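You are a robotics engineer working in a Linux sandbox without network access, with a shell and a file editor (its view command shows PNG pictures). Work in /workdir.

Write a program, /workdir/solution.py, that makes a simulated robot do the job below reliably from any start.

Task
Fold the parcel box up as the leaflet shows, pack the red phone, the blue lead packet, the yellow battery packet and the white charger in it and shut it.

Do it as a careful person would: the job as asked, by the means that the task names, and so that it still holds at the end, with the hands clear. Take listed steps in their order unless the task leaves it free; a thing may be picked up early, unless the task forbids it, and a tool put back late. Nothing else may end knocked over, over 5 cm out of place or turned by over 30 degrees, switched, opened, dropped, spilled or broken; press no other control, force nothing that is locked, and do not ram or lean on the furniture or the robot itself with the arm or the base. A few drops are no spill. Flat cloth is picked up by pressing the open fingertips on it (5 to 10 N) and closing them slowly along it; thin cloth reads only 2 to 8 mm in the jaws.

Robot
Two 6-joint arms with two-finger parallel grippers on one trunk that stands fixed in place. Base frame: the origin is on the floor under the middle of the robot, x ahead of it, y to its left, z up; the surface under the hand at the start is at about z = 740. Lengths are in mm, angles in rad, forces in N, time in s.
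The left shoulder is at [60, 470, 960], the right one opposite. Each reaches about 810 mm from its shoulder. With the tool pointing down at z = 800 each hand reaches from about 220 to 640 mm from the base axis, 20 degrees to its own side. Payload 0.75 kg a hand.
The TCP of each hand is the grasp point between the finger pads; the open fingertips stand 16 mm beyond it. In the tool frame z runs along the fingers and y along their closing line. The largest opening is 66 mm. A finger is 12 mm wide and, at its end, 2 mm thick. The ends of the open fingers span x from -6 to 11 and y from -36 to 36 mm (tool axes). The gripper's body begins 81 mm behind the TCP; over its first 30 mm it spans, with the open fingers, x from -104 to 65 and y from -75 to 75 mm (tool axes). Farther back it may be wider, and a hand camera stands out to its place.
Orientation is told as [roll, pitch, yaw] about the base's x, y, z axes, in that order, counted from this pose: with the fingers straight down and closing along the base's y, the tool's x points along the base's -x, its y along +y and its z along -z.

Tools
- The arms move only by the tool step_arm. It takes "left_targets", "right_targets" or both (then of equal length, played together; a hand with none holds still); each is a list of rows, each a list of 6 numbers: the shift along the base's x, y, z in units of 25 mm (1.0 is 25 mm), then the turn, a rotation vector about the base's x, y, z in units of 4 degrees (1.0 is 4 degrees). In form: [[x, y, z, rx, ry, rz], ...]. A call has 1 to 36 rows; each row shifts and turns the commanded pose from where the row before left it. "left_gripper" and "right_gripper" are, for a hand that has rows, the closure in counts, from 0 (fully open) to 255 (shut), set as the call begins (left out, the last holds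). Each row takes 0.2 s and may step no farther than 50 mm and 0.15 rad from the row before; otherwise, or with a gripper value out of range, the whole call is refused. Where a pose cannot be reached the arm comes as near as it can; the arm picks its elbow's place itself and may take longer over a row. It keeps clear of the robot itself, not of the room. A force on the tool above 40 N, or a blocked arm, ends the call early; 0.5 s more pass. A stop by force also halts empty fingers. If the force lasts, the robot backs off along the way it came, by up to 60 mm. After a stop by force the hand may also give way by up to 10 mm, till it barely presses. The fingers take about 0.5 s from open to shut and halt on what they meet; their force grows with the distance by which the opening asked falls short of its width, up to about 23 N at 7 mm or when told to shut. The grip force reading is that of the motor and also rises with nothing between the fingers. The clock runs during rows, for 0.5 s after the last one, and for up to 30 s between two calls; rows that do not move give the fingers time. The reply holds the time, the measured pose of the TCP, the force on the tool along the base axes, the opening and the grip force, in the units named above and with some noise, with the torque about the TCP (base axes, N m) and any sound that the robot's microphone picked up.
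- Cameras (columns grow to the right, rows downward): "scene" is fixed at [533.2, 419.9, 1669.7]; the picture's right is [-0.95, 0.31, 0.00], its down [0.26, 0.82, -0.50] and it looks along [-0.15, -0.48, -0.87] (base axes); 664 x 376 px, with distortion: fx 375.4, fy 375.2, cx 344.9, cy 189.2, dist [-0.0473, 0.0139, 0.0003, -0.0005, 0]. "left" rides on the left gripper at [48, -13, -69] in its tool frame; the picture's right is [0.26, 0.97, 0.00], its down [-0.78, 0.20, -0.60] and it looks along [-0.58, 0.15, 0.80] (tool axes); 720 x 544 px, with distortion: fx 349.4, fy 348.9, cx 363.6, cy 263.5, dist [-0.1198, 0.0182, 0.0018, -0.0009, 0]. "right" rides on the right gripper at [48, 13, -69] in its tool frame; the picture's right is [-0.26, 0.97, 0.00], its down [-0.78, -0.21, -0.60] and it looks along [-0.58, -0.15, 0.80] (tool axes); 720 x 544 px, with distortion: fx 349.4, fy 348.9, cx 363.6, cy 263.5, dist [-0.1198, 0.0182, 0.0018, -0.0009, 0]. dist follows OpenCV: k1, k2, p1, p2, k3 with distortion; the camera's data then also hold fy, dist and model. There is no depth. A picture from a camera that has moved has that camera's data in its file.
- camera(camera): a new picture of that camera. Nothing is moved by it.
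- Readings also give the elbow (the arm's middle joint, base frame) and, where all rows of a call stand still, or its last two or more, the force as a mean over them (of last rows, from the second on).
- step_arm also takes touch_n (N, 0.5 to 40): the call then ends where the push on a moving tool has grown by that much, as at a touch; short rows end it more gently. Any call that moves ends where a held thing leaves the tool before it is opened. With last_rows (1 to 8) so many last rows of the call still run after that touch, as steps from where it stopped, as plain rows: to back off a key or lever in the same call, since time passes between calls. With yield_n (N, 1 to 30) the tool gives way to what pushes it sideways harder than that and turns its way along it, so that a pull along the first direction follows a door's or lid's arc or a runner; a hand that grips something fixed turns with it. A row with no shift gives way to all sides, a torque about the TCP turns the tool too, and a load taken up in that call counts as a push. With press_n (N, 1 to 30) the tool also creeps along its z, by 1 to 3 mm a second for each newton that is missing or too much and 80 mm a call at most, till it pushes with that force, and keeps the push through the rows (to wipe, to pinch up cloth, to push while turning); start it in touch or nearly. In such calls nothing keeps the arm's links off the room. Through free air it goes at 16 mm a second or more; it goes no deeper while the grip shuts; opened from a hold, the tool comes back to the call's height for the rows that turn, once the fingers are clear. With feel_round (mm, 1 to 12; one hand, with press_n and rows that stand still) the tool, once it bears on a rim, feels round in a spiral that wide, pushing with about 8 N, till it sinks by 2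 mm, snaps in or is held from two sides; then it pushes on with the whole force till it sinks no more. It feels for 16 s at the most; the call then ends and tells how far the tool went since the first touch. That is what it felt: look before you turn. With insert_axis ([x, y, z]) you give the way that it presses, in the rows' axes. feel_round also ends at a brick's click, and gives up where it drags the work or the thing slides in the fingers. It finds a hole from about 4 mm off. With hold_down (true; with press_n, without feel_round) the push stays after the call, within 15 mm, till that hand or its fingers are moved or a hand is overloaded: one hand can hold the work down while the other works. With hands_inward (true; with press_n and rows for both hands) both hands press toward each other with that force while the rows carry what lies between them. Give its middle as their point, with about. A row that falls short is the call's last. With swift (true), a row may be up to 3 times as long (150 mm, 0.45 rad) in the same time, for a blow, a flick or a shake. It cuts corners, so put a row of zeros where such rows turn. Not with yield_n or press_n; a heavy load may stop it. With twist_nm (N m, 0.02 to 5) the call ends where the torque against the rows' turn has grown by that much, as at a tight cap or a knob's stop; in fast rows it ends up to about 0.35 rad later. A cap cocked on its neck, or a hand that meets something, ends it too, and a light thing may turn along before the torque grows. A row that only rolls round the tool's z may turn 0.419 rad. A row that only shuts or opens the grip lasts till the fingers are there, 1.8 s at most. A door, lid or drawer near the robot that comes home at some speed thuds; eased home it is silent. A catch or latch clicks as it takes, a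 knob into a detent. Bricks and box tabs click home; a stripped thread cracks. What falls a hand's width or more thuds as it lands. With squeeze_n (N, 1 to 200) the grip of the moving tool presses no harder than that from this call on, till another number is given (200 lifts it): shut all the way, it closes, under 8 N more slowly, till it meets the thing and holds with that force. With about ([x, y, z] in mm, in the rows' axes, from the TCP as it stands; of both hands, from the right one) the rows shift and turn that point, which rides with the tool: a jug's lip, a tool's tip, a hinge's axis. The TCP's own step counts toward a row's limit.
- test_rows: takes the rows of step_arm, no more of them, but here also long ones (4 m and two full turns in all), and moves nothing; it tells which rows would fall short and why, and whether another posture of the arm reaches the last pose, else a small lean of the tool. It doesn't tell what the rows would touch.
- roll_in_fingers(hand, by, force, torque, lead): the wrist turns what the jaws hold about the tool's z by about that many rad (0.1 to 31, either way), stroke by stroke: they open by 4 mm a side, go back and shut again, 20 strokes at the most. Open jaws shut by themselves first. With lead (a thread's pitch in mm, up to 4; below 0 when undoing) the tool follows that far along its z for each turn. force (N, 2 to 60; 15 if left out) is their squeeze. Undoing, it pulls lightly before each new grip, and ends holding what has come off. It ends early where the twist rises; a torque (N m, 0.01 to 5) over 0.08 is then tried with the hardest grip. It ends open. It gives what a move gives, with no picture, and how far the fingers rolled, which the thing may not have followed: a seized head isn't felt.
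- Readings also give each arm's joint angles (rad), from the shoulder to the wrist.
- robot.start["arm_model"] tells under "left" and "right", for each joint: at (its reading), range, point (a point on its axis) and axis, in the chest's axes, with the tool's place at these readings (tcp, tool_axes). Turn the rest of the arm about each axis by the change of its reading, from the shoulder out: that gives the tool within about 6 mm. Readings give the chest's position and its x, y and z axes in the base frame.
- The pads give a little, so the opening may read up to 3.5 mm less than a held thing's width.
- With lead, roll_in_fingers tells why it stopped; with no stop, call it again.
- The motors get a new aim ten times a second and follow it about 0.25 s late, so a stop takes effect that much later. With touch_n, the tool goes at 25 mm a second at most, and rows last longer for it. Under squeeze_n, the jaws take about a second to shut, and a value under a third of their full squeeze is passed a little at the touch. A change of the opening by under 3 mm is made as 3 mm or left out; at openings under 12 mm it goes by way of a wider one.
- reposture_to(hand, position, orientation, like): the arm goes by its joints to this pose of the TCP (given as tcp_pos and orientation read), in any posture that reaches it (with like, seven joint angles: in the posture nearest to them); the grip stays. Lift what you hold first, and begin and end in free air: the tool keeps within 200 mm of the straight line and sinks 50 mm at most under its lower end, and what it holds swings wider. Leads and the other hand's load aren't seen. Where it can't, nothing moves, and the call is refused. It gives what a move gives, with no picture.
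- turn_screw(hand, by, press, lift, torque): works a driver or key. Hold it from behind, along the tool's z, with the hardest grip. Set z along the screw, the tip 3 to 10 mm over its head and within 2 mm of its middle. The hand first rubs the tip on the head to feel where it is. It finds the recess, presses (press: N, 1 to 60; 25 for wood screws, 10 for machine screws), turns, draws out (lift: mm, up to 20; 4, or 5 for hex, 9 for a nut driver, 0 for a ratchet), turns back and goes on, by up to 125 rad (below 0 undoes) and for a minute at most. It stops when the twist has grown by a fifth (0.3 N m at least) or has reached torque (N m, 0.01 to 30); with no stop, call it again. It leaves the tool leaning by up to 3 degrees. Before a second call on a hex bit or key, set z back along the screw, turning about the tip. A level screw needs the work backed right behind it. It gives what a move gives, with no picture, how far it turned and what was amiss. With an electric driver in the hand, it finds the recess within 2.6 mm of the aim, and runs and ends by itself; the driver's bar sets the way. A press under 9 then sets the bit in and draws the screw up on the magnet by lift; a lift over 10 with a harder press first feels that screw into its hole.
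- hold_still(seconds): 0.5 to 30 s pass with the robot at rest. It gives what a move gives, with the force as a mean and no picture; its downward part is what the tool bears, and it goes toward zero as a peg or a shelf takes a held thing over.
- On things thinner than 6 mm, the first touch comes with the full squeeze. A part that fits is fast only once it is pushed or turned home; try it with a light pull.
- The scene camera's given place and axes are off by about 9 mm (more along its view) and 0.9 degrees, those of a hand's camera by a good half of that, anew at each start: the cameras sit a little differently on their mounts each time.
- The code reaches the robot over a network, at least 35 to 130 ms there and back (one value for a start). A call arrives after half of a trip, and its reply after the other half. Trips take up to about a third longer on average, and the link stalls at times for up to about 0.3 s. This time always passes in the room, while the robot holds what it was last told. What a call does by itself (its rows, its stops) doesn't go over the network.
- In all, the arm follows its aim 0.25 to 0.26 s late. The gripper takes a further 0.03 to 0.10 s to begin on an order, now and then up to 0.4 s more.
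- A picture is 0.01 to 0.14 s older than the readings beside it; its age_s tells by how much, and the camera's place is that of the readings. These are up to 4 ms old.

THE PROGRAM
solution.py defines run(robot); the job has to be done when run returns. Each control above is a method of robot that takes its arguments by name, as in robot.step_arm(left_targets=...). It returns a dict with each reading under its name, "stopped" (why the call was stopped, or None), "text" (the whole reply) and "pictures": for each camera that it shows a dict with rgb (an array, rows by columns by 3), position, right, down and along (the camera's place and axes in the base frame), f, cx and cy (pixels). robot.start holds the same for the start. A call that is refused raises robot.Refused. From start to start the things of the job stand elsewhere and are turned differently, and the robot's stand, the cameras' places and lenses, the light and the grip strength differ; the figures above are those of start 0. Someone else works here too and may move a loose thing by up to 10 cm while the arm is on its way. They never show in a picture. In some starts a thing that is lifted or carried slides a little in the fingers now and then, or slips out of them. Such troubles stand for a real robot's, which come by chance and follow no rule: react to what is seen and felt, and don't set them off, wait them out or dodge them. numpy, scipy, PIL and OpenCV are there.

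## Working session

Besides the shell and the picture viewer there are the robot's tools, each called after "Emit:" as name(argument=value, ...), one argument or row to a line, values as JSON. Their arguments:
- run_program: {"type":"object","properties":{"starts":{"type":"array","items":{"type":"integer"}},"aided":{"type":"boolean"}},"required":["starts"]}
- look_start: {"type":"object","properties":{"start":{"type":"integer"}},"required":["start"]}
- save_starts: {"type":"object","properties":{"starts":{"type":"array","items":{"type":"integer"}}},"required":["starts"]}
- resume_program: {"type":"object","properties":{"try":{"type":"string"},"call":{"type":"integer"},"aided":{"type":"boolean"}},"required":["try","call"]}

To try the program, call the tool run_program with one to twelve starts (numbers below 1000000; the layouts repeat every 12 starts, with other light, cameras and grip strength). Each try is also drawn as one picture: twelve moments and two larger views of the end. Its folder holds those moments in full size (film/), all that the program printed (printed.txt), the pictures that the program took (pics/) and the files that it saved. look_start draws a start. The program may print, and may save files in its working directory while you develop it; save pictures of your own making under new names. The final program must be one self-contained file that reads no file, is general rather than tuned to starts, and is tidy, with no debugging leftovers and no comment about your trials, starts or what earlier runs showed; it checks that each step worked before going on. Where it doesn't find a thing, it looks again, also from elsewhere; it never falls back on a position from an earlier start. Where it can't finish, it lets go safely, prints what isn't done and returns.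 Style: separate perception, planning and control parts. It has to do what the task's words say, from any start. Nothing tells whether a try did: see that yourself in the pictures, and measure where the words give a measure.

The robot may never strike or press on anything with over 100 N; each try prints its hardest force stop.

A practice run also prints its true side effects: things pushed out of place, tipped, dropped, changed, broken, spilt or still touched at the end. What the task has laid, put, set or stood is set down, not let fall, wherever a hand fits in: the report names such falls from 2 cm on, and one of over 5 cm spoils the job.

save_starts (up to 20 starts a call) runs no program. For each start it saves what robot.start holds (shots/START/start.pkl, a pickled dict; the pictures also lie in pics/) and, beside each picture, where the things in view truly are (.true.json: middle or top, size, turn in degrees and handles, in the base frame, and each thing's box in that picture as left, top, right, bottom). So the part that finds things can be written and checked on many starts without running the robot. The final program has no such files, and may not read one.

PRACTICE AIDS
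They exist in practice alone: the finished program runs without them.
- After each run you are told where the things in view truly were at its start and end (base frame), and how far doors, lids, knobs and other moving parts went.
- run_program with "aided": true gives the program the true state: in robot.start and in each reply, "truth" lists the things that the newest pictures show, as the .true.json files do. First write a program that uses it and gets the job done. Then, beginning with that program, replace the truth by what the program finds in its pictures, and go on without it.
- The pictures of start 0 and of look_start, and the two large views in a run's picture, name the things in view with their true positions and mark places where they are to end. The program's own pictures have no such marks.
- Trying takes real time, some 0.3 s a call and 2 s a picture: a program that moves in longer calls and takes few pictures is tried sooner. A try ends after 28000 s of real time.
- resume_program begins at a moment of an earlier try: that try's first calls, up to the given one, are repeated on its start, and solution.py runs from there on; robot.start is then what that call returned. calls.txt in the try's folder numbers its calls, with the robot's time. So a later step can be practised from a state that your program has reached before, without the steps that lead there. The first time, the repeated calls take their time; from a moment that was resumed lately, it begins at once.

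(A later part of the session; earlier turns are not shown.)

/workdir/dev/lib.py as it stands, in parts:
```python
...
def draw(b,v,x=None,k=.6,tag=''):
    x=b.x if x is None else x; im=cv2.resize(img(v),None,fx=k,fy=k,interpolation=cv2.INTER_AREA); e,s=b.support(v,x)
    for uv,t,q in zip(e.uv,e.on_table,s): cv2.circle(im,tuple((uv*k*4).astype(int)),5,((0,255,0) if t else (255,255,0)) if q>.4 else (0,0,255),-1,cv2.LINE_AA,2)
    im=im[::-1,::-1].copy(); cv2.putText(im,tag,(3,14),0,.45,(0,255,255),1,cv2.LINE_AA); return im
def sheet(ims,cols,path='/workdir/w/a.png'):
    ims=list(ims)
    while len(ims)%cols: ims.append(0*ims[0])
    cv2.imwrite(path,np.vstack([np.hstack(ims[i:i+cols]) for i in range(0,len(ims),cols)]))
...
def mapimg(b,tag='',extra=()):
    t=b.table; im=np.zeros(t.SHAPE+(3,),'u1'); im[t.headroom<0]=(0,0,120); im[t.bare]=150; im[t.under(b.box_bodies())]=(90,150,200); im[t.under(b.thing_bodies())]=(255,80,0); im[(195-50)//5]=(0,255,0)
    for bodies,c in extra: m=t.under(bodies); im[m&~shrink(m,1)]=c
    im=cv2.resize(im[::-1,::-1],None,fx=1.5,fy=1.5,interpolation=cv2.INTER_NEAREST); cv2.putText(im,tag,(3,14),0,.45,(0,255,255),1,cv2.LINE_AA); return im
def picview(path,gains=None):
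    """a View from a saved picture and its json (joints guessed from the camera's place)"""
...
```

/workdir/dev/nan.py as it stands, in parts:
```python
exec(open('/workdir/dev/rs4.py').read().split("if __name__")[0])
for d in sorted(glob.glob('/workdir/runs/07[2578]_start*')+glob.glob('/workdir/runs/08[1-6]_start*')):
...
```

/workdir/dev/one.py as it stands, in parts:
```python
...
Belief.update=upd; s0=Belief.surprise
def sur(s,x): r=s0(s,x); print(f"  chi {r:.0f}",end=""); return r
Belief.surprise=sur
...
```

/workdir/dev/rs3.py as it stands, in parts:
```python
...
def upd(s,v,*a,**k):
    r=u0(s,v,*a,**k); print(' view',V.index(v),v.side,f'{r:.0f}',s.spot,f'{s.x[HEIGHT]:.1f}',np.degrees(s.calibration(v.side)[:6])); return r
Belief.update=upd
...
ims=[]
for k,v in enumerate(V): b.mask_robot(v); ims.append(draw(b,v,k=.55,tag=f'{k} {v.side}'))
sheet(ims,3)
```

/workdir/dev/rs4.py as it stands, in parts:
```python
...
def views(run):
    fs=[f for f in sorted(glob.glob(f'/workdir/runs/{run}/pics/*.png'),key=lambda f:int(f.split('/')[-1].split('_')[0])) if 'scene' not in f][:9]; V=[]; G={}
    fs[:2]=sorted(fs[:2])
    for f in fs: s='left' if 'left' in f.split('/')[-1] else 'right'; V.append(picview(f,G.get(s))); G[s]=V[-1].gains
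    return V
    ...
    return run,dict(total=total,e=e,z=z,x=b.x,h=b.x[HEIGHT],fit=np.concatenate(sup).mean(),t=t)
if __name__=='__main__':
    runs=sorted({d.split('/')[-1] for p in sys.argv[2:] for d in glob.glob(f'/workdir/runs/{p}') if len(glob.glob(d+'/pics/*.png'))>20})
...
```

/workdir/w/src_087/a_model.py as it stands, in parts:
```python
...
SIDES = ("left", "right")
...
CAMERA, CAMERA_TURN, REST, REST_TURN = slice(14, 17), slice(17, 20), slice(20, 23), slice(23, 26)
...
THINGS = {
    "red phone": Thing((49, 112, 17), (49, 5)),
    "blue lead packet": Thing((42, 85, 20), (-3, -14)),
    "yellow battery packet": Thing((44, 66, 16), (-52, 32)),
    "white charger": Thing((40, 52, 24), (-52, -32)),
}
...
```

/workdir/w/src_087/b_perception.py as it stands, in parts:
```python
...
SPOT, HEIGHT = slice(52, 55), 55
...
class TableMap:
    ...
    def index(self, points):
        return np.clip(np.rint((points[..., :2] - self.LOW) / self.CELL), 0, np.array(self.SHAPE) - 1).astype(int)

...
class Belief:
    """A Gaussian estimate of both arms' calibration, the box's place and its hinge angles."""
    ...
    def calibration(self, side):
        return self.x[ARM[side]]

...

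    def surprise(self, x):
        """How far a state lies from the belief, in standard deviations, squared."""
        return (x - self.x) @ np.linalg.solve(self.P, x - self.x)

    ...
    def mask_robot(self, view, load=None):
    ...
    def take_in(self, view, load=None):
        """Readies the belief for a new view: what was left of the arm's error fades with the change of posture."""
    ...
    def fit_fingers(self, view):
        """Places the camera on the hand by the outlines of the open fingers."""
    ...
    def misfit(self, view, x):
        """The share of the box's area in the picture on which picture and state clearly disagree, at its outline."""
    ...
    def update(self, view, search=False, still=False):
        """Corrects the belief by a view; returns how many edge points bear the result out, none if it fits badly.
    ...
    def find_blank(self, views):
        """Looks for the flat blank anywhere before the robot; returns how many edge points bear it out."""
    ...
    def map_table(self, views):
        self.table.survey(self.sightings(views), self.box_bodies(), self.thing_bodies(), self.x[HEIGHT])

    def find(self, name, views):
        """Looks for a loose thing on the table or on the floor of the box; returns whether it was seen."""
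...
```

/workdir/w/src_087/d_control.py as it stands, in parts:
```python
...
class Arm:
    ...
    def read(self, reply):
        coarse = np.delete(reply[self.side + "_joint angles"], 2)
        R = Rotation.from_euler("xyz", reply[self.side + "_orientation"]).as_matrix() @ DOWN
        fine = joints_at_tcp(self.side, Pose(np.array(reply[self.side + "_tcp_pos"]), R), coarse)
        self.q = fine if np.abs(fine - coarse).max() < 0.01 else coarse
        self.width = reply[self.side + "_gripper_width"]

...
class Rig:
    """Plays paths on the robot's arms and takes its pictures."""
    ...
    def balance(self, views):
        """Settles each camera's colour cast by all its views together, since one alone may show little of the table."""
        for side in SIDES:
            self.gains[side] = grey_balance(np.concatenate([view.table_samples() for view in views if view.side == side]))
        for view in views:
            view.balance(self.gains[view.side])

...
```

Emit:
run_program(
  starts=[750005,108,109,110,111,112,113,114,115,116,117,118],
  aided=false,
)

```text
start 750005: the program ran to its end; ended at 1120 s after 483 calls; force stops 0; side effects: none; picture: runs/087_start750005/film.png
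truly, at the start (base frame, mm): parcel box middle [348.0, -112.0, 741.0], turned -169.0 degrees; red phone middle [316.0, 163.0, 748.0], turned -101.0 degrees; parcel box inside top [348.0, -114.0, 743.0], turned -169.0 degrees; blue lead packet middle [278.0, 288.0, 750.0], turned 45.0 degrees; yellow battery packet middle [455.0, 115.0, 748.0], turned 37.0 degrees; white charger middle [397.0, 389.0, 752.0], turned -83.0 degrees; parcel box front wall middle [327.0, -5.0, 741.0], turned to -0.0 degrees (shut 90.0, open 0.0); parcel box right front ear middle [201.0, -31.0, 741.0], turned to -0.0 degrees (shut 90.0, open 0.0); parcel box wall top middle [321.0, 25.0, 741.0], turned to -0.0 degrees (shut 90.0, open 0.0); parcel box right side middle [221.0, -137.0, 741.0], turned to 0.0 degrees (shut 90.0, open 0.0); parcel box inner wall middle [316.0, 55.0, 741.0], turned to -0.0 degrees (shut 90.0, open 0.0); parcel box back wall middle [368.0, -220.0, 741.0], turned to -0.0 degrees (shut 90.0, open 0.0); parcel box left front ear middle [454.0, 18.0, 741.0], turned to -0.0 degrees (shut 90.0, open 0.0); parcel box right back ear middle [241.0, -242.0, 741.0], turned to 0.0 degrees (shut 90.0, open 0.0); parcel box left side middle [475.0, -88.0, 741.0], turned to 0.0 degrees (shut 90.0, open 0.0); parcel box left back ear middle [495.0, -194.0, 741.0], turned to 0.0 degrees (shut 90.0, open 0.0)
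truly, at the end (base frame, mm): parcel box middle [384.0, 53.0, 741.0], turned -175.0 degrees; parcel box inside top [384.0, 51.0, 743.0], turned -175.0 degrees; parcel box wall top middle [377.0, 131.0, 797.0], turned to 85.6 degrees (shut 90.0, open 0.0)
truly, parts that move: parcel box front wall turns from 90 (shut) to 0 (open) degrees: -0 at the start, -0.2 to 90.5 on the way, 89.5 at the end; parcel box right front ear turns from 90 (shut) to 0 (open) degrees: -0 at the start, -44.5 to 155.7 on the way, 89.6 at the end; parcel box wall top turns from 90 (shut) to 0 (open) degrees: -0 at the start, -0.1 to 87 on the way, 85.6 at the end; parcel box right side turns from 90 (shut) to 0 (open) degrees: 0 at the start, 0 to 150.8 on the way, 89.2 at the end; parcel box inner wall turns from 90 (shut) to 0 (open) degrees: -0 at the start, -4.6 to 154.6 on the way, 93.7 at the end; parcel box back wall turns from 90 (shut) to 0 (open) degrees: -0 at the start, -1.3 to 90.5 on the way, 87.9 at the end; parcel box left front ear turns from 90 (shut) to 0 (open) degrees: -0 at the start, -62.6 to 155.6 on the way, 89.6 at the end; parcel box right back ear turns from 90 (shut) to 0 (open) degrees: 0 at the start, -44.4 to 156.7 on the way, 89.6 at the end
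Trying again: the fingers missed the yellow battery packet.
Trying again: the yellow battery packet has been moved.
The box is packed and shut.

start 108: the program ran to its end; ended at 1401 s after 578 calls; force stops 0; side effects: none; picture: runs/087_start108/film.png
truly, at the start (base frame, mm): parcel box middle [303.0, -151.0, 741.0], turned 115.0 degrees; red phone middle [639.0, 120.0, 748.0], turned 115.0 degrees; parcel box inside top [302.0, -152.0, 743.0], turned 115.0 degrees; blue lead packet middle [553.0, 205.0, 750.0], turned 30.0 degrees; yellow battery packet middle [612.0, -126.0, 748.0], turned -28.0 degrees; white charger middle [531.0, 45.0, 752.0], turned -153.0 degrees; parcel box left side middle [358.0, -268.0, 741.0], turned to 0.0 degrees (shut 90.0, open 0.0); parcel box left front ear middle [455.0, -223.0, 741.0], turned to -0.0 degrees (shut 90.0, open 0.0); parcel box left back ear middle [261.0, -314.0, 741.0], turned to 0.0 degrees (shut 90.0, open 0.0); parcel box front wall middle [402.0, -105.0, 741.0], turned to -0.0 degrees (shut 90.0, open 0.0); parcel box back wall middle [204.0, -198.0, 741.0], turned to -0.0 degrees (shut 90.0, open 0.0); parcel box wall top middle [430.0, -92.0, 741.0], turned to -0.0 degrees (shut 90.0, open 0.0); parcel box inner wall middle [458.0, -79.0, 741.0], turned to -0.0 degrees (shut 90.0, open 0.0); parcel box right side middle [249.0, -35.0, 741.0], turned to 0.0 degrees (shut 90.0, open 0.0); parcel box left lid wing middle [157.0, -350.0, 741.0], turned to 0.0 degrees (shut 90.0, open 0.0); parcel box right front ear middle [346.0, 11.0, 741.0], turned to -0.0 degrees (shut 90.0, open 0.0)
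truly, at the end (base frame, mm): parcel box middle [437.0, 63.0, 741.0], turned 172.0 degrees; parcel box inside top [437.0, 62.0, 743.0], turned 172.0 degrees; box leaflet middle [605.0, -436.0, 873.0], turned -131.0 degrees; parcel box wall top middle [448.0, 141.0, 797.0], turned to 84.6 degrees (shut 90.0, open 0.0)
truly, parts that move: parcel box left side turns from 90 (shut) to 0 (open) degrees: 0 at the start, -0.1 to 157.7 on the way, 89.7 at the end; parcel box left front ear turns from 90 (shut) to 0 (open) degrees: -0 at the start, -68 to 153.7 on the way, 89.6 at the end; parcel box left back ear turns from 90 (shut) to 0 (open) degrees: 0 at the start, -68 to 155.1 on the way, 89.5 at the end; parcel box front wall turns from 90 (shut) to 0 (open) degrees: -0 at the start, -0.2 to 90.6 on the way, 89.5 at the end; parcel box back wall turns from 90 (shut) to 0 (open) degrees: -0 at the start, -1.5 to 90.5 on the way, 87.9 at the end; parcel box wall top turns from 90 (shut) to 0 (open) degrees: -0 at the start, -0.1 to 85.7 on the way, 84.6 at the end; parcel box inner wall turns from 90 (shut) to 0 (open) degrees: -0 at the start, -1.5 to 154.6 on the way, 94.6 at the end; parcel box right side turns from 90 (shut) to 0 (open) degrees: 0 at the start, 0 to 154.9 on the way, 90.9 at the end
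The box is packed and shut.

start 109: the program ran to its end; ended at 1073 s after 449 calls; force stops 0; side effects: none; picture: runs/087_start109/film.png
truly, at the start (base frame, mm): parcel box middle [444.0, -54.0, 741.0], turned -171.0 degrees; red phone middle [352.0, 239.0, 748.0], turned -94.0 degrees; parcel box inside top [444.0, -55.0, 743.0], turned -171.0 degrees; blue lead packet middle [389.0, 373.0, 750.0], turned 129.0 degrees; yellow battery packet middle [508.0, 243.0, 748.0], turned 152.0 degrees; white charger middle [536.0, 360.0, 752.0], turned 126.0 degrees; parcel box right front ear middle [299.0, 32.0, 741.0], turned to -0.0 degrees (shut 90.0, open 0.0); parcel box right side middle [316.0, -75.0, 741.0], turned to 0.0 degrees (shut 90.0, open 0.0); parcel box front wall middle [426.0, 54.0, 741.0], turned to -0.0 degrees (shut 90.0, open 0.0); parcel box wall top middle [421.0, 85.0, 741.0], turned to -0.0 degrees (shut 90.0, open 0.0); parcel box right back ear middle [334.0, -181.0, 741.0], turned to 0.0 degrees (shut 90.0, open 0.0); parcel box inner wall middle [416.0, 115.0, 741.0], turned to -0.0 degrees (shut 90.0, open 0.0); parcel box back wall middle [462.0, -161.0, 741.0], turned to -0.0 degrees (shut 90.0, open 0.0); parcel box left front ear middle [554.0, 74.0, 741.0], turned to -0.0 degrees (shut 90.0, open 0.0); parcel box right lid wing middle [362.0, -287.0, 741.0], turned to 0.0 degrees (shut 90.0, open 0.0); parcel box left side middle [571.0, -33.0, 741.0], turned to 0.0 degrees (shut 90.0, open 0.0)
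truly, at the end (base frame, mm): parcel box middle [391.0, 58.0, 741.0], turned -179.0 degrees; parcel box inside top [391.0, 57.0, 743.0], turned -179.0 degrees; parcel box wall top middle [389.0, 137.0, 797.0], turned to 85.4 degrees (shut 90.0, open 0.0)
truly, parts that move: parcel box right front ear turns from 90 (shut) to 0 (open) degrees: -0 at the start, -42.7 to 155.7 on the way, 89.6 at the end; parcel box right side turns from 90 (shut) to 0 (open) degrees: 0 at the start, 0 to 150.5 on the way, 89 at the end; parcel box front wall turns from 90 (shut) to 0 (open) degrees: -0 at the start, -0.2 to 90.5 on the way, 89.5 at the end; parcel box wall top turns from 90 (shut) to 0 (open) degrees: -0 at the start, -0.1 to 86.4 on the way, 85.4 at the end; parcel box right back ear turns from 90 (shut) to 0 (open) degrees: 0 at the start, -42.7 to 156.3 on the way, 89.7 at the end; parcel box inner wall turns from 90 (shut) to 0 (open) degrees: -0 at the start, -3.1 to 154.6 on the way, 93.8 at the end; parcel box back wall turns from 90 (shut) to 0 (open) degrees: -0 at the start, -1 to 90.5 on the way, 87.9 at the end; parcel box left front ear turns from 90 (shut) to 0 (open) degrees: -0 at the start, -65.6 to 155 on the way, 89.6 at the end
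The box is packed and shut.

start 110: the program ran to its end; ended at 1267 s after 546 calls; force stops 2, the hardest at 40 N; side effects: none; picture: runs/087_start110/film.png
truly, at the start (base frame, mm): parcel box middle [350.0, -34.0, 741.0], turned 162.0 degrees; red phone middle [313.0, 240.0, 748.0], turned -107.0 degrees; parcel box inside top [350.0, -36.0, 743.0], turned 162.0 degrees; blue lead packet middle [403.0, 370.0, 750.0], turned -160.0 degrees; yellow battery packet middle [568.0, 298.0, 748.0], turned 94.0 degrees; white charger middle [436.0, 222.0, 752.0], turned -42.0 degrees; parcel box front wall middle [383.0, 70.0, 741.0], turned to -0.0 degrees (shut 90.0, open 0.0); parcel box wall top middle [392.0, 99.0, 741.0], turned to -0.0 degrees (shut 90.0, open 0.0); parcel box right side middle [227.0, 5.0, 741.0], turned to -0.0 degrees (shut 90.0, open 0.0); parcel box inner wall middle [401.0, 128.0, 741.0], turned to -0.0 degrees (shut 90.0, open 0.0); parcel box left side middle [473.0, -73.0, 741.0], turned to 0.0 degrees (shut 90.0, open 0.0); parcel box right front ear middle [259.0, 107.0, 741.0], turned to -0.0 degrees (shut 90.0, open 0.0); parcel box back wall middle [317.0, -138.0, 741.0], turned to -0.0 degrees (shut 90.0, open 0.0); parcel box left front ear middle [505.0, 29.0, 741.0], turned to -0.0 degrees (shut 90.0, open 0.0); parcel box right back ear middle [195.0, -98.0, 741.0], turned to 0.0 degrees (shut 90.0, open 0.0); parcel box left back ear middle [441.0, -176.0, 741.0], turned to 0.0 degrees (shut 90.0, open 0.0)
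truly, at the end (base frame, mm): parcel box middle [414.0, 73.0, 741.0], turned 174.0 degrees; parcel box inside top [414.0, 71.0, 743.0], turned 174.0 degrees; parcel box wall top middle [422.0, 151.0, 797.0], turned to 86.5 degrees (shut 90.0, open 0.0)
truly, parts that move: parcel box front wall turns from 90 (shut) to 0 (open) degrees: -0 at the start, -0.2 to 90.6 on the way, 89.5 at the end; parcel box wall top turns from 90 (shut) to 0 (open) degrees: -0 at the start, -0 to 88 on the way, 86.5 at the end; parcel box right side turns from 90 (shut) to 0 (open) degrees: -0 at the start, -0 to 149.6 on the way, 89.4 at the end; parcel box inner wall turns from 90 (shut) to 0 (open) degrees: -0 at the start, -5.6 to 154.6 on the way, 92.7 at the end; parcel box left side turns from 90 (shut) to 0 (open) degrees: 0 at the start, 0 to 158.4 on the way, 89.7 at the end; parcel box right front ear turns from 90 (shut) to 0 (open) degrees: -0 at the start, -39.4 to 155.6 on the way, 89.6 at the end; parcel box back wall turns from 90 (shut) to 0 (open) degrees: -0 at the start, -1.1 to 90.5 on the way, 87.8 at the end; parcel box left front ear turns from 90 (shut) to 0 (open) degrees: -0 at the start, -69.7 to 157.2 on the way, 89.6 at the end
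The box is packed and shut.

start 111: the program ran to its end; ended at 1244 s after 523 calls; force stops 0; side effects: none; picture: runs/087_start111/film.png
truly, at the start (base frame, mm): parcel box middle [401.0, -126.0, 741.0], turned -155.0 degrees; red phone middle [287.0, 128.0, 748.0], turned -112.0 degrees; parcel box inside top [402.0, -127.0, 743.0], turned -155.0 degrees; blue lead packet middle [357.0, 233.0, 750.0], turned -67.0 degrees; yellow battery packet middle [460.0, 168.0, 748.0], turned -28.0 degrees; white charger middle [515.0, 287.0, 752.0], turned -12.0 degrees; parcel box right front ear middle [239.0, -84.0, 741.0], turned to -0.0 degrees (shut 90.0, open 0.0); parcel box front wall middle [355.0, -27.0, 741.0], turned to -0.0 degrees (shut 90.0, open 0.0); parcel box wall top middle [341.0, 1.0, 741.0], turned to -0.0 degrees (shut 90.0, open 0.0); parcel box inner wall middle [328.0, 28.0, 741.0], turned to -0.0 degrees (shut 90.0, open 0.0); parcel box left front ear middle [472.0, 26.0, 741.0], turned to -0.0 degrees (shut 90.0, open 0.0); parcel box right side middle [284.0, -181.0, 741.0], turned to 0.0 degrees (shut 90.0, open 0.0); parcel box right back ear middle [330.0, -278.0, 741.0], turned to 0.0 degrees (shut 90.0, open 0.0); parcel box left side middle [518.0, -71.0, 741.0], turned to 0.0 degrees (shut 90.0, open 0.0); parcel box back wall middle [448.0, -225.0, 741.0], turned to -0.0 degrees (shut 90.0, open 0.0); parcel box left back ear middle [564.0, -168.0, 741.0], turned to 0.0 degrees (shut 90.0, open 0.0)
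truly, at the end (base frame, mm): parcel box middle [399.0, 5.0, 741.0], turned -166.0 degrees; parcel box inside top [399.0, 4.0, 743.0], turned -166.0 degrees
truly, parts that move: parcel box right front ear turns from 90 (shut) to 0 (open) degrees: -0 at the start, -44.7 to 156.5 on the way, 89.6 at the end; parcel box front wall turns from 90 (shut) to 0 (open) degrees: -0 at the start, -0.2 to 90.5 on the way, 89.5 at the end; parcel box wall top turns from 90 (shut) to 0 (open) degrees: -0 at the start, -0 to 84.4 on the way, 83.5 at the end; parcel box inner wall turns from 90 (shut) to 0 (open) degrees: -0 at the start, -3.6 to 154.6 on the way, 95.7 at the end; parcel box left front ear turns from 90 (shut) to 0 (open) degrees: -0 at the start, -69.8 to 157.1 on the way, 89.6 at the end; parcel box right side turns from 90 (shut) to 0 (open) degrees: 0 at the start, 0 to 150.9 on the way, 88.9 at the end; parcel box right back ear turns from 90 (shut) to 0 (open) degrees: 0 at the start, -44.7 to 156.6 on the way, 89.6 at the end; parcel box left side turns from 90 (shut) to 0 (open) degrees: 0 at the start, 0 to 158.6 on the way, 89.7 at the end
Trying again: stopped in row 6 (left hand): the held thing left the tool.
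The box is packed and shut.

start 112: the program ran to its end; ended at 1139 s after 483 calls; force stops 1, the hardest at 40 N; side effects: none; picture: runs/087_start112/film.png
truly, at the start (base frame, mm): parcel box middle [411.0, -31.0, 741.0], turned 153.0 degrees; red phone middle [316.0, 262.0, 748.0], turned -175.0 degrees; parcel box inside top [410.0, -33.0, 743.0], turned 153.0 degrees; blue lead packet middle [455.0, 350.0, 750.0], turned -151.0 degrees; yellow battery packet middle [593.0, 163.0, 748.0], turned -94.0 degrees; white charger middle [544.0, 335.0, 752.0], turned 88.0 degrees; parcel box right side middle [296.0, 27.0, 741.0], turned to 0.0 degrees (shut 90.0, open 0.0); parcel box back wall middle [362.0, -128.0, 741.0], turned to -0.0 degrees (shut 90.0, open 0.0); parcel box right back ear middle [247.0, -69.0, 741.0], turned to 0.0 degrees (shut 90.0, open 0.0); parcel box front wall middle [460.0, 66.0, 741.0], turned to -0.0 degrees (shut 90.0, open 0.0); parcel box right front ear middle [345.0, 123.0, 741.0], turned to -0.0 degrees (shut 90.0, open 0.0); parcel box left side middle [526.0, -89.0, 741.0], turned to 0.0 degrees (shut 90.0, open 0.0); parcel box lid middle [315.0, -221.0, 741.0], turned to -0.0 degrees (shut 90.0, open 0.0); parcel box wall top middle [474.0, 94.0, 741.0], turned to -0.0 degrees (shut 90.0, open 0.0); parcel box right lid wing middle [208.0, -171.0, 741.0], turned to 0.0 degrees (shut 90.0, open 0.0); parcel box left back ear middle [477.0, -185.0, 741.0], turned to 0.0 degrees (shut 90.0, open 0.0)
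truly, at the end (base frame, mm): parcel box middle [409.0, 50.0, 741.0], turned 177.0 degrees; parcel box inside top [409.0, 48.0, 743.0], turned 177.0 degrees; parcel box wall top middle [413.0, 128.0, 797.0], turned to 85.9 degrees (shut 90.0, open 0.0)
truly, parts that move: parcel box right side turns from 90 (shut) to 0 (open) degrees: 0 at the start, 0 to 153.6 on the way, 89.8 at the end; parcel box back wall turns from 90 (shut) to 0 (open) degrees: -0 at the start, -1.5 to 90.5 on the way, 87.9 at the end; parcel box right back ear turns from 90 (shut) to 0 (open) degrees: 0 at the start, -54.2 to 155.7 on the way, 89.6 at the end; parcel box front wall turns from 90 (shut) to 0 (open) degrees: -0 at the start, -0.2 to 90.6 on the way, 89.5 at the end; parcel box right front ear turns from 90 (shut) to 0 (open) degrees: -0 at the start, -54.2 to 156.2 on the way, 89.6 at the end; parcel box left side turns from 90 (shut) to 0 (open) degrees: 0 at the start, 0 to 155.3 on the way, 89.7 at the end; parcel box lid turns from 90 (shut) to 0 (open) degrees: -0 at the start, -0.2 to 94.1 on the way, 94.1 at the end; parcel box wall top turns from 90 (shut) to 0 (open) degrees: -0 at the start, -0.3 to 87 on the way, 85.9 at the end
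Trying again: the fingers missed the red phone.
Trying again: the red phone has been moved.
The box is packed and shut.

start 113: the program ran to its end; ended at 1185 s after 514 calls; force stops 0; side effects: none; picture: runs/087_start113/film.png
truly, at the start (base frame, mm): parcel box middle [348.0, -112.0, 741.0], turned -169.0 degrees; red phone middle [316.0, 163.0, 748.0], turned -101.0 degrees; parcel box inside top [348.0, -114.0, 743.0], turned -169.0 degrees; blue lead packet middle [278.0, 288.0, 750.0], turned 45.0 degrees; yellow battery packet middle [455.0, 115.0, 748.0], turned 37.0 degrees; white charger middle [397.0, 389.0, 752.0], turned -83.0 degrees; parcel box front wall middle [327.0, -5.0, 741.0], turned to -0.0 degrees (shut 90.0, open 0.0); parcel box wall top middle [321.0, 25.0, 741.0], turned to -0.0 degrees (shut 90.0, open 0.0); parcel box inner wall middle [316.0, 55.0, 741.0], turned to -0.0 degrees (shut 90.0, open 0.0); parcel box left front ear middle [454.0, 18.0, 741.0], turned to -0.0 degrees (shut 90.0, open 0.0); parcel box left side middle [475.0, -88.0, 741.0], turned to 0.0 degrees (shut 90.0, open 0.0); parcel box right front ear middle [201.0, -31.0, 741.0], turned to -0.0 degrees (shut 90.0, open 0.0); parcel box right side middle [221.0, -137.0, 741.0], turned to 0.0 degrees (shut 90.0, open 0.0); parcel box back wall middle [368.0, -220.0, 741.0], turned to -0.0 degrees (shut 90.0, open 0.0); parcel box left back ear middle [495.0, -194.0, 741.0], turned to 0.0 degrees (shut 90.0, open 0.0); parcel box right back ear middle [241.0, -242.0, 741.0], turned to 0.0 degrees (shut 90.0, open 0.0)
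truly, at the end (base frame, mm): parcel box middle [384.0, 64.0, 741.0], turned -180.0 degrees; parcel box inside top [384.0, 62.0, 743.0], turned -180.0 degrees; parcel box wall top middle [383.0, 142.0, 797.0], turned to 85.3 degrees (shut 90.0, open 0.0)
truly, parts that move: parcel box front wall turns from 90 (shut) to 0 (open) degrees: -0 at the start, -0.2 to 90.6 on the way, 89.5 at the end; parcel box wall top turns from 90 (shut) to 0 (open) degrees: -0 at the start, -0.1 to 86.2 on the way, 85.3 at the end; parcel box inner wall turns from 90 (shut) to 0 (open) degrees: -0 at the start, -4.7 to 154.6 on the way, 93.9 at the end; parcel box left front ear turns from 90 (shut) to 0 (open) degrees: -0 at the start, -71.2 to 156 on the way, 89.6 at the end; parcel box left side turns from 90 (shut) to 0 (open) degrees: 0 at the start, 0 to 159.1 on the way, 89.7 at the end; parcel box right front ear turns from 90 (shut) to 0 (open) degrees: -0 at the start, -40.3 to 156.6 on the way, 89.6 at the end; parcel box right side turns from 90 (shut) to 0 (open) degrees: 0 at the start, 0 to 149.9 on the way, 89.7 at the end; parcel box back wall turns from 90 (shut) to 0 (open) degrees: -0 at the start, -0.7 to 90.5 on the way, 87.8 at the end
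Trying again: the fingers missed the red phone.
Trying again: the red phone has been moved.
The box is packed and shut.

start 114: the program ran to its end; ended at 1153 s after 490 calls; force stops 2, the hardest at 40 N; side effects: none; picture: runs/087_start114/film.png
truly, at the start (base frame, mm): parcel box middle [346.0, -171.0, 741.0], turned -177.0 degrees; red phone middle [323.0, 135.0, 748.0], turned -68.0 degrees; parcel box inside top [346.0, -172.0, 743.0], turned -177.0 degrees; blue lead packet middle [306.0, 265.0, 750.0], turned 157.0 degrees; yellow battery packet middle [513.0, 137.0, 748.0], turned -102.0 degrees; white charger middle [434.0, 358.0, 752.0], turned -176.0 degrees; parcel box front wall middle [341.0, -61.0, 741.0], turned to -0.0 degrees (shut 90.0, open 0.0); parcel box wall top middle [339.0, -31.0, 741.0], turned to -0.0 degrees (shut 90.0, open 0.0); parcel box inner wall middle [338.0, 0.0, 741.0], turned to -0.0 degrees (shut 90.0, open 0.0); parcel box right side middle [217.0, -177.0, 741.0], turned to 0.0 degrees (shut 90.0, open 0.0); parcel box left side middle [475.0, -164.0, 741.0], turned to 0.0 degrees (shut 90.0, open 0.0); parcel box left front ear middle [470.0, -57.0, 741.0], turned to -0.0 degrees (shut 90.0, open 0.0); parcel box back wall middle [351.0, -280.0, 741.0], turned to -0.0 degrees (shut 90.0, open 0.0); parcel box right back ear middle [222.0, -284.0, 741.0], turned to 0.0 degrees (shut 90.0, open 0.0); parcel box left back ear middle [480.0, -272.0, 741.0], turned to 0.0 degrees (shut 90.0, open 0.0); parcel box lid middle [356.0, -384.0, 741.0], turned to 0.0 degrees (shut 90.0, open 0.0)
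truly, at the end (base frame, mm): parcel box middle [390.0, 56.0, 741.0], turned 177.0 degrees; parcel box inside top [389.0, 55.0, 743.0], turned 177.0 degrees; parcel box wall top middle [393.0, 135.0, 797.0], turned to 84.5 degrees (shut 90.0, open 0.0)
truly, parts that move: parcel box front wall turns from 90 (shut) to 0 (open) degrees: -0 at the start, -0.2 to 90.6 on the way, 89.5 at the end; parcel box wall top turns from 90 (shut) to 0 (open) degrees: -0 at the start, -0 to 85.6 on the way, 84.5 at the end; parcel box inner wall turns from 90 (shut) to 0 (open) degrees: -0 at the start, -7.4 to 154.6 on the way, 94.7 at the end; parcel box right side turns from 90 (shut) to 0 (open) degrees: 0 at the start, 0 to 152.6 on the way, 89.7 at the end; parcel box left side turns from 90 (shut) to 0 (open) degrees: 0 at the start, 0 to 158.6 on the way, 89.7 at the end; parcel box left front ear turns from 90 (shut) to 0 (open) degrees: -0 at the start, -69.2 to 157 on the way, 89.6 at the end; parcel box back wall turns from 90 (shut) to 0 (open) degrees: -0 at the start, -1.3 to 90.5 on the way, 87.8 at the end; parcel box right back ear turns from 90 (shut) to 0 (open) degrees: 0 at the start, -50.8 to 157.4 on the way, 89.5 at the end
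Trying again: stopped in row 2 (right hand): the force on the tool passed its limit at 40 N.
The box is packed and shut.

start 115: the program ran to its end; ended at 1062 s after 451 calls; force stops 0; side effects: none; picture: runs/087_start115/film.png
truly, at the start (base frame, mm): parcel box middle [374.0, -13.0, 741.0], turned -173.0 degrees; red phone middle [289.0, 369.0, 748.0], turned -99.0 degrees; parcel box inside top [375.0, -14.0, 743.0], turned -173.0 degrees; blue lead packet middle [414.0, 263.0, 750.0], turned 144.0 degrees; yellow battery packet middle [570.0, 366.0, 748.0], turned 21.0 degrees; white charger middle [302.0, 276.0, 752.0], turned 53.0 degrees; parcel box right side middle [246.0, -28.0, 741.0], turned to 0.0 degrees (shut 90.0, open 0.0); parcel box right front ear middle [233.0, 79.0, 741.0], turned to -0.0 degrees (shut 90.0, open 0.0); parcel box front wall middle [361.0, 96.0, 741.0], turned to -0.0 degrees (shut 90.0, open 0.0); parcel box right back ear middle [259.0, -135.0, 741.0], turned to 0.0 degrees (shut 90.0, open 0.0); parcel box wall top middle [358.0, 127.0, 741.0], turned to -0.0 degrees (shut 90.0, open 0.0); parcel box back wall middle [387.0, -121.0, 741.0], turned to -0.0 degrees (shut 90.0, open 0.0); parcel box inner wall middle [354.0, 157.0, 741.0], turned to -0.0 degrees (shut 90.0, open 0.0); parcel box left side middle [503.0, 3.0, 741.0], turned to 0.0 degrees (shut 90.0, open 0.0); parcel box left front ear middle [490.0, 110.0, 741.0], turned to -0.0 degrees (shut 90.0, open 0.0); parcel box right lid wing middle [283.0, -242.0, 741.0], turned to 0.0 degrees (shut 90.0, open 0.0)
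truly, at the end (base frame, mm): parcel box inside top [406.0, 59.0, 743.0], turned 178.0 degrees; parcel box wall top middle [410.0, 139.0, 797.0], turned to 84.9 degrees (shut 90.0, open 0.0)
truly, parts that move: parcel box right side turns from 90 (shut) to 0 (open) degrees: 0 at the start, 0 to 152.4 on the way, 89.6 at the end; parcel box right front ear turns from 90 (shut) to 0 (open) degrees: -0 at the start, -49.7 to 156.2 on the way, 89.6 at the end; parcel box front wall turns from 90 (shut) to 0 (open) degrees: -0 at the start, -0.2 to 90.6 on the way, 89.5 at the end; parcel box right back ear turns from 90 (shut) to 0 (open) degrees: 0 at the start, -49.7 to 157.2 on the way, 89.5 at the end; parcel box wall top turns from 90 (shut) to 0 (open) degrees: -0 at the start, -0 to 85.9 on the way, 84.9 at the end; parcel box back wall turns from 90 (shut) to 0 (open) degrees: -0 at the start, -0.9 to 90.5 on the way, 87.8 at the end; parcel box inner wall turns from 90 (shut) to 0 (open) degrees: -0 at the start, -7.2 to 154.6 on the way, 94.3 at the end; parcel box left side turns from 90 (shut) to 0 (open) degrees: 0 at the start, 0 to 158.6 on the way, 89.7 at the end
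The box is packed and shut.

start 116: the program ran to its end; ended at 1236 s after 519 calls; force stops 1, the hardest at 40 N; side effects: none; picture: runs/087_start116/film.png
truly, at the start (base frame, mm): parcel box middle [379.0, -165.0, 741.0], turned 166.0 degrees; red phone middle [420.0, 102.0, 748.0], turned -102.0 degrees; parcel box inside top [379.0, -166.0, 743.0], turned 166.0 degrees; blue lead packet middle [426.0, 279.0, 750.0], turned 21.0 degrees; yellow battery packet middle [565.0, 122.0, 748.0], turned -43.0 degrees; white charger middle [275.0, 238.0, 752.0], turned -142.0 degrees; parcel box front wall middle [405.0, -59.0, 741.0], turned to -0.0 degrees (shut 90.0, open 0.0); parcel box right side middle [254.0, -134.0, 741.0], turned to 0.0 degrees (shut 90.0, open 0.0); parcel box right front ear middle [279.0, -30.0, 741.0], turned to -0.0 degrees (shut 90.0, open 0.0); parcel box wall top middle [412.0, -29.0, 741.0], turned to -0.0 degrees (shut 90.0, open 0.0); parcel box inner wall middle [419.0, 1.0, 741.0], turned to -0.0 degrees (shut 90.0, open 0.0); parcel box back wall middle [354.0, -271.0, 741.0], turned to -0.0 degrees (shut 90.0, open 0.0); parcel box right back ear middle [229.0, -239.0, 741.0], turned to 0.0 degrees (shut 90.0, open 0.0); parcel box left side middle [505.0, -195.0, 741.0], turned to 0.0 degrees (shut 90.0, open 0.0); parcel box left front ear middle [530.0, -90.0, 741.0], turned to -0.0 degrees (shut 90.0, open 0.0); parcel box left back ear middle [480.0, -300.0, 741.0], turned to 0.0 degrees (shut 90.0, open 0.0)
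truly, at the end (base frame, mm): parcel box middle [413.0, 58.0, 741.0], turned 176.0 degrees; parcel box inside top [413.0, 56.0, 743.0], turned 176.0 degrees; parcel box wall top middle [418.0, 136.0, 797.0], turned to 85.9 degrees (shut 90.0, open 0.0)
truly, parts that move: parcel box front wall turns from 90 (shut) to 0 (open) degrees: -0 at the start, -0.2 to 90.6 on the way, 89.5 at the end; parcel box right side turns from 90 (shut) to 0 (open) degrees: 0 at the start, 0 to 146 on the way, 89 at the end; parcel box right front ear turns from 90 (shut) to 0 (open) degrees: -0 at the start, -26.8 to 157.7 on the way, 89.6 at the end; parcel box wall top turns from 90 (shut) to 0 (open) degrees: -0 at the start, -0.1 to 86.7 on the way, 85.9 at the end; parcel box inner wall turns from 90 (shut) to 0 (open) degrees: -0 at the start, -5.5 to 154.5 on the way, 93.3 at the end; parcel box back wall turns from 90 (shut) to 0 (open) degrees: -0 at the start, -1 to 90.5 on the way, 87.9 at the end; parcel box right back ear turns from 90 (shut) to 0 (open) degrees: 0 at the start, -26.7 to 156.1 on the way, 90 at the end; parcel box left side turns from 90 (shut) to 0 (open) degrees: 0 at the start, 0 to 155.6 on the way, 89.7 at the end
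The box is packed and shut.

start 117: the program ran to its end; ended at 230 s after 120 calls; force stops 0; side effects: none; picture: runs/087_start117/film.png
truly, at the start (base frame, mm): parcel box middle [432.0, -58.0, 741.0], turned 178.0 degrees; red phone middle [352.0, 243.0, 748.0], turned -120.0 degrees; parcel box inside top [432.0, -60.0, 743.0], turned 178.0 degrees; blue lead packet middle [475.0, 364.0, 750.0], turned 57.0 degrees; yellow battery packet middle [589.0, 261.0, 748.0], turned 152.0 degrees; white charger middle [463.0, 276.0, 752.0], turned 46.0 degrees; parcel box right side middle [303.0, -53.0, 741.0], turned to 0.0 degrees (shut 90.0, open 0.0); parcel box right front ear middle [307.0, 55.0, 741.0], turned to -0.0 degrees (shut 90.0, open 0.0); parcel box right back ear middle [298.0, -160.0, 741.0], turned to 0.0 degrees (shut 90.0, open 0.0); parcel box inner wall middle [438.0, 112.0, 741.0], turned to -0.0 degrees (shut 90.0, open 0.0); parcel box front wall middle [436.0, 51.0, 741.0], turned to -0.0 degrees (shut 90.0, open 0.0); parcel box back wall middle [427.0, -167.0, 741.0], turned to -0.0 degrees (shut 90.0, open 0.0); parcel box wall top middle [437.0, 82.0, 741.0], turned to -0.0 degrees (shut 90.0, open 0.0); parcel box left side middle [561.0, -63.0, 741.0], turned to 0.0 degrees (shut 90.0, open 0.0); parcel box right lid wing middle [305.0, -270.0, 741.0], turned to 0.0 degrees (shut 90.0, open 0.0); parcel box left front ear middle [565.0, 44.0, 741.0], turned to -0.0 degrees (shut 90.0, open 0.0)
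truly, at the end (base frame, mm): parcel box middle [430.0, -56.0, 741.0], turned 178.0 degrees; red phone middle [352.0, 243.0, 748.0], turned -120.0 degrees; parcel box inside top [430.0, -58.0, 743.0], turned 178.0 degrees; blue lead packet middle [475.0, 364.0, 750.0], turned 57.0 degrees; yellow battery packet middle [589.0, 261.0, 748.0], turned 152.0 degrees; white charger middle [463.0, 276.0, 752.0], turned 46.0 degrees; parcel box lid flap middle [418.0, -368.0, 741.0], turned to -0.0 degrees (shut 90.0, open 0.0); parcel box right lid wing middle [304.0, -268.0, 742.0], turned to 0.0 degrees (shut 90.0, open 0.0); parcel box lid middle [422.0, -269.0, 741.0], turned to 0.0 degrees (shut 90.0, open 0.0)
truly, parts that move: parcel box right side turns from 90 (shut) to 0 (open) degrees: 0 at the start, 0 to 0 on the way, 0 at the end; parcel box right front ear turns from 90 (shut) to 0 (open) degrees: -0 at the start, -0 to -0 on the way, 0 at the end; parcel box right back ear turns from 90 (shut) to 0 (open) degrees: 0 at the start, 0 to 0.1 on the way, 0.1 at the end; parcel box inner wall turns from 90 (shut) to 0 (open) degrees: -0 at the start, -0 to -0 on the way, -0 at the end; parcel box front wall turns from 90 (shut) to 0 (open) degrees: -0 at the start, -0 to -0 on the way, 0 at the end; parcel box back wall turns from 90 (shut) to 0 (open) degrees: -0 at the start, -0 to -0 on the way, -0 at the end; parcel box wall top turns from 90 (shut) to 0 (open) degrees: -0 at the start, -0 to -0 on the way, -0 at the end; parcel box left side turns from 90 (shut) to 0 (open) degrees: 0 at the start, 0 to 0 on the way, 0 at the end
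Trying again: the box can't be made out.
Trying again: the box can't be made out.
Trying again: the box can't be made out.
Trying again: the box can't be made out.
Trying again: the box can't be made out.
Trying again: the box can't be made out.
Trying again: the box can't be made out.
Giving up: could not fold up the right side. Not done: fold up the right side; fold up the left side; turn in the right back ear; turn in the left back ear; turn in the right front ear; turn in the left front ear; crease the inner wall; raise the front wall; lock the front wall; raise the back wall; pack the things; fold in the right wing; fold in the left wing; crease the tuck flap; shut the lid.

start 118: the program ran to its end; ended at 1111 s after 474 calls; force stops 0; side effects: none; picture: runs/087_start118/film.png
truly, at the start (base frame, mm): parcel box middle [449.0, -156.0, 741.0], turned -150.0 degrees; red phone middle [376.0, 125.0, 748.0], turned -96.0 degrees; parcel box inside top [450.0, -157.0, 743.0], turned -150.0 degrees; blue lead packet middle [429.0, 242.0, 750.0], turned -59.0 degrees; yellow battery packet middle [541.0, 215.0, 748.0], turned 153.0 degrees; white charger middle [325.0, 251.0, 752.0], turned -58.0 degrees; parcel box right front ear middle [283.0, -126.0, 741.0], turned to -0.0 degrees (shut 90.0, open 0.0); parcel box right side middle [337.0, -220.0, 741.0], turned to 0.0 degrees (shut 90.0, open 0.0); parcel box front wall middle [394.0, -61.0, 741.0], turned to -0.0 degrees (shut 90.0, open 0.0); parcel box wall top middle [379.0, -34.0, 741.0], turned to -0.0 degrees (shut 90.0, open 0.0); parcel box inner wall middle [364.0, -8.0, 741.0], turned to -0.0 degrees (shut 90.0, open 0.0); parcel box right back ear middle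 [390.0, -313.0, 741.0], turned to 0.0 degrees (shut 90.0, open 0.0); parcel box back wall middle [503.0, -250.0, 741.0], turned to -0.0 degrees (shut 90.0, open 0.0); parcel box left front ear middle [507.0, 2.0, 741.0], turned to -0.0 degrees (shut 90.0, open 0.0); parcel box left side middle [561.0, -91.0, 741.0], turned to 0.0 degrees (shut 90.0, open 0.0); parcel box left back ear middle [614.0, -185.0, 741.0], turned to 0.0 degrees (shut 90.0, open 0.0)
truly, at the end (base frame, mm): parcel box inside top [373.0, 59.0, 743.0], turned -170.0 degrees; parcel box wall top middle [359.0, 138.0, 797.0], turned to 85.2 degrees (shut 90.0, open 0.0)
truly, parts that move: parcel box right front ear turns from 90 (shut) to 0 (open) degrees: -0 at the start, -40.6 to 156.3 on the way, 89.6 at the end; parcel box right side turns from 90 (shut) to 0 (open) degrees: 0 at the start, 0 to 149.9 on the way, 89 at the end; parcel box front wall turns from 90 (shut) to 0 (open) degrees: -0 at the start, -0.2 to 90.5 on the way, 89.5 at the end; parcel box wall top turns from 90 (shut) to 0 (open) degrees: -0 at the start, -0.1 to 86.3 on the way, 85.2 at the end; parcel box inner wall turns from 90 (shut) to 0 (open) degrees: -0 at the start, -2.9 to 154.6 on the way, 94 at the end; parcel box right back ear turns from 90 (shut) to 0 (open) degrees: 0 at the start, -40.5 to 155.3 on the way, 89.5 at the end; parcel box back wall turns from 90 (shut) to 0 (open) degrees: -0 at the start, -1 to 90.5 on the way, 87.8 at the end; parcel box left front ear turns from 90 (shut) to 0 (open) degrees: -0 at the start, -69.5 to 156.3 on the way, 89.6 at the end
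Trying again: the fingers missed the yellow battery packet.
Trying again: the yellow battery packet has been moved.
The box is packed and shut.
```

```bash
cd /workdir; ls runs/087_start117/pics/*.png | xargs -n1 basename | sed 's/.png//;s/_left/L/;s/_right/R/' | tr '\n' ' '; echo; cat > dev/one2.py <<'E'
exec(open('/workdir/dev/rs4.py').read().split("if __name__")[0])
run=sys.argv[1]; V=views(run); b=Belief()
for v in V[:2]: b.fit_fingers(v)
print('fingers',*[(s,b.calibration(s)[CAMERA]) for s in SIDES])
rig=Rig.__new__(Rig); rig.gains={}; rig.balance(V); print({s:(-np.log(g[[0,2]])*100).round() for s,g in rig.gains.items()})
u0=Belief.update
def upd(s,v,*a,**k):
    r=u0(s,v,*a,**k); print(' view',V.index(v),v.side,f'{r:.0f}',s.spot,f'{s.x[HEIGHT]:.1f}',np.degrees(s.calibration(v.side)[:6])); return r
Belief.update=upd
if hasattr(Belief,'surprise'):
    s0=Belief.surprise
    def sur(s,x): r=s0(s,x); print(f"  chi {r:.0f}",end=""); return r
    Belief.surprise=sur
print(b.find_blank(V)); Belief.update=u0
b.map_table(V)
for n in THINGS: b.find(n,V)
b.map_table(V); print(b.things,b.table.bare.sum())
ims=[]
for k,v in enumerate(V): b.mask_robot(v); ims.append(draw(b,v,k=.5,tag=f'{k} {v.side}'))
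m=mapimg(b); ims.append(cv2.resize(m,ims[0].shape[1::-1]))
fs=[f for f in sorted(glob.glob(f'/workdir/runs/{run}/pics/*.png')) if 'scene' not in f][9:15]
for f in fs:
    s='left' if 'left' in f.split('/')[-1] else 'right'; v=picview(f,rig.gains[s]); b.take_in(v); r=b.update(v); print(f[-13:],r,b.misfit(v,b.x)); ims.append(draw(b,v,k=.5,tag=f[-13:]+f' {r:.0f}'))
sheet(ims,4)
E
SRC=w/src_084 python dev/one2.py 087_start117 | tail -18; echo NEW; python dev/one2.py 087_start117
```

```text
000L 000R 000_scene 003R 005R 008R 010L 013L 015L 018L 021L 026R 028R 030R 033R 035L 039L 044R 046R 048R 051R 053L 057L 062R 064R 066R 069R 071L 075L 080R 082R 084R 087R 089L 093L 097R 100R 102R 104R 106L 110L 114R 117R 119R 121R 123L 127L 131R 134R 136R 138R 140L 
 view 1 right 0 [ 363. -178.  342.] 740.0 [0. 0. 0. 0. 0. 0.]
 view 6 left 185 [428.5 -60.5 177.2] 740.5 [-0.4 -0.2 -0.4  1.8  0.   3.7]
 view 3 right 0 [428.5 -60.5 177.2] 740.5 [0. 0. 0. 0. 0. 0.]
 view 5 left 135 [430.  -60.5 177.3] 740.5 [-0.3 -0.1 -0.4  1.7 -0.   3.8]
 view 1 right 0 [430.  -60.5 177.3] 740.5 [0. 0. 0. 0. 0. 0.]
 view 2 right 0 [430.  -60.5 177.3] 740.5 [0. 0. 0. 0. 0. 0.]
 view 4 right 0 [430.  -60.5 177.3] 740.5 [0. 0. 0. 0. 0. 0.]
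 view 7 left 51 [430.1 -60.4 177.3] 740.6 [-0.3 -0.1 -0.6  1.7  0.1  3.7]
 view 8 left 40 [430.1 -60.2 177.4] 740.5 [-0.3 -0.1 -0.5  1.7  0.2  3.8]
 view 0 left 14 [430.1 -60.2 177.4] 740.4 [-0.3 -0.2 -0.4  1.7  0.1  3.9]
424.6437204177292
{'red phone': array([351.6, 239.8,  60. ]), 'blue lead packet': array([475.7, 361.1,  58. ]), 'yellow battery packet': array([589.4, 258.7, 151.5]), 'white charger': array([461.8, 273.2,  44.5])} 25615
/021_left.png 59.06554962476095 0.0
026_right.png 0 0.9247587855182792
028_right.png 0 0.9355831080451198
030_right.png 0 0.9339030820983726
033_right.png 0 0.9138971023063276
/035_left.png 56.71098286682833 0.0
NEW
fingers ('left', array([ 1.7, -1.1, 13.1])) ('right', array([2.4, 5.3, 5.5]))
{'left': array([ 0., -4.]), 'right': array([  1., -22.])}
  chi 2 view 6 left 185 [410.9 -63.6 174.5] 739.9 [-0.3 -0.  -0.1  1.9 -0.3  1.1]
 view 3 right 0 [410.9 -63.6 174.5] 739.9 [0. 0. 0. 0. 0. 0.]
  chi 4 view 5 left 133 [429.2 -62.7 177.2] 740.6 [-0.4 -0.2 -0.3  1.9 -0.2  3.7]
 view 1 right 0 [429.2 -62.7 177.2] 740.6 [0. 0. 0. 0. 0. 0.]
 view 6 left 0 [ 420. -191.   -3.] 740.0 [0. 0. 0. 0. 0. 0.]
 view 3 right 0 [ 420. -191.   -3.] 740.0 [0. 0. 0. 0. 0. 0.]
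 view 5 left 0 [ 420. -191.   -3.] 740.0 [0. 0. 0. 0. 0. 0.]
 view 1 right 0 [ 420. -191.   -3.] 740.0 [0. 0. 0. 0. 0. 0.]
 view 6 left 0 [ 363. -178.  342.] 740.0 [0. 0. 0. 0. 0. 0.]
 view 3 right 0 [ 363. -178.  342.] 740.0 [0. 0. 0. 0. 0. 0.]
 view 5 left 0 [ 363. -178.  342.] 740.0 [0. 0. 0. 0. 0. 0.]
 view 1 right 0 [ 363. -178.  342.] 740.0 [0. 0. 0. 0. 0. 0.]
  chi 0 view 6 left 185 [428.5 -60.5 177.2] 740.5 [-0.4 -0.2 -0.4  1.8  0.   3.7]
 view 3 right 0 [428.5 -60.5 177.2] 740.5 [0. 0. 0. 0. 0. 0.]
  chi 1 view 5 left 135 [430.  -60.5 177.3] 740.5 [-0.3 -0.1 -0.4  1.7 -0.   3.8]
 view 1 right 0 [430.  -60.5 177.3] 740.5 [0. 0. 0. 0. 0. 0.]
 view 2 right 0 [430.  -60.5 177.3] 740.5 [0. 0. 0. 0. 0. 0.]
 view 4 right 0 [430.  -60.5 177.3] 740.5 [0. 0. 0. 0. 0. 0.]
  chi 1 view 7 left 51 [430.1 -60.4 177.3] 740.6 [-0.3 -0.1 -0.6  1.7  0.1  3.7]
  chi 1 view 8 left 40 [430.1 -60.2 177.4] 740.5 [-0.3 -0.1 -0.5  1.7  0.2  3.8]
  chi 1 view 0 left 14 [430.1 -60.2 177.4] 740.4 [-0.3 -0.2 -0.4  1.7  0.1  3.9]
424.6437204177292
{'red phone': array([351.6, 239.8,  60. ]), 'blue lead packet': array([475.7, 361.1,  58. ]), 'yellow battery packet': array([589.4, 258.7, 151.5]), 'white charger': array([461.8, 273.2,  44.5])} 25615
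/021_left.png 59.06554962476095 0.0
026_right.png 0 0.9247587855182792
028_right.png 0 0.9355831080451198
030_right.png 0 0.9339030820983726
033_right.png 0 0.9138971023063276
/035_left.png 56.71098286682833 0.0
```

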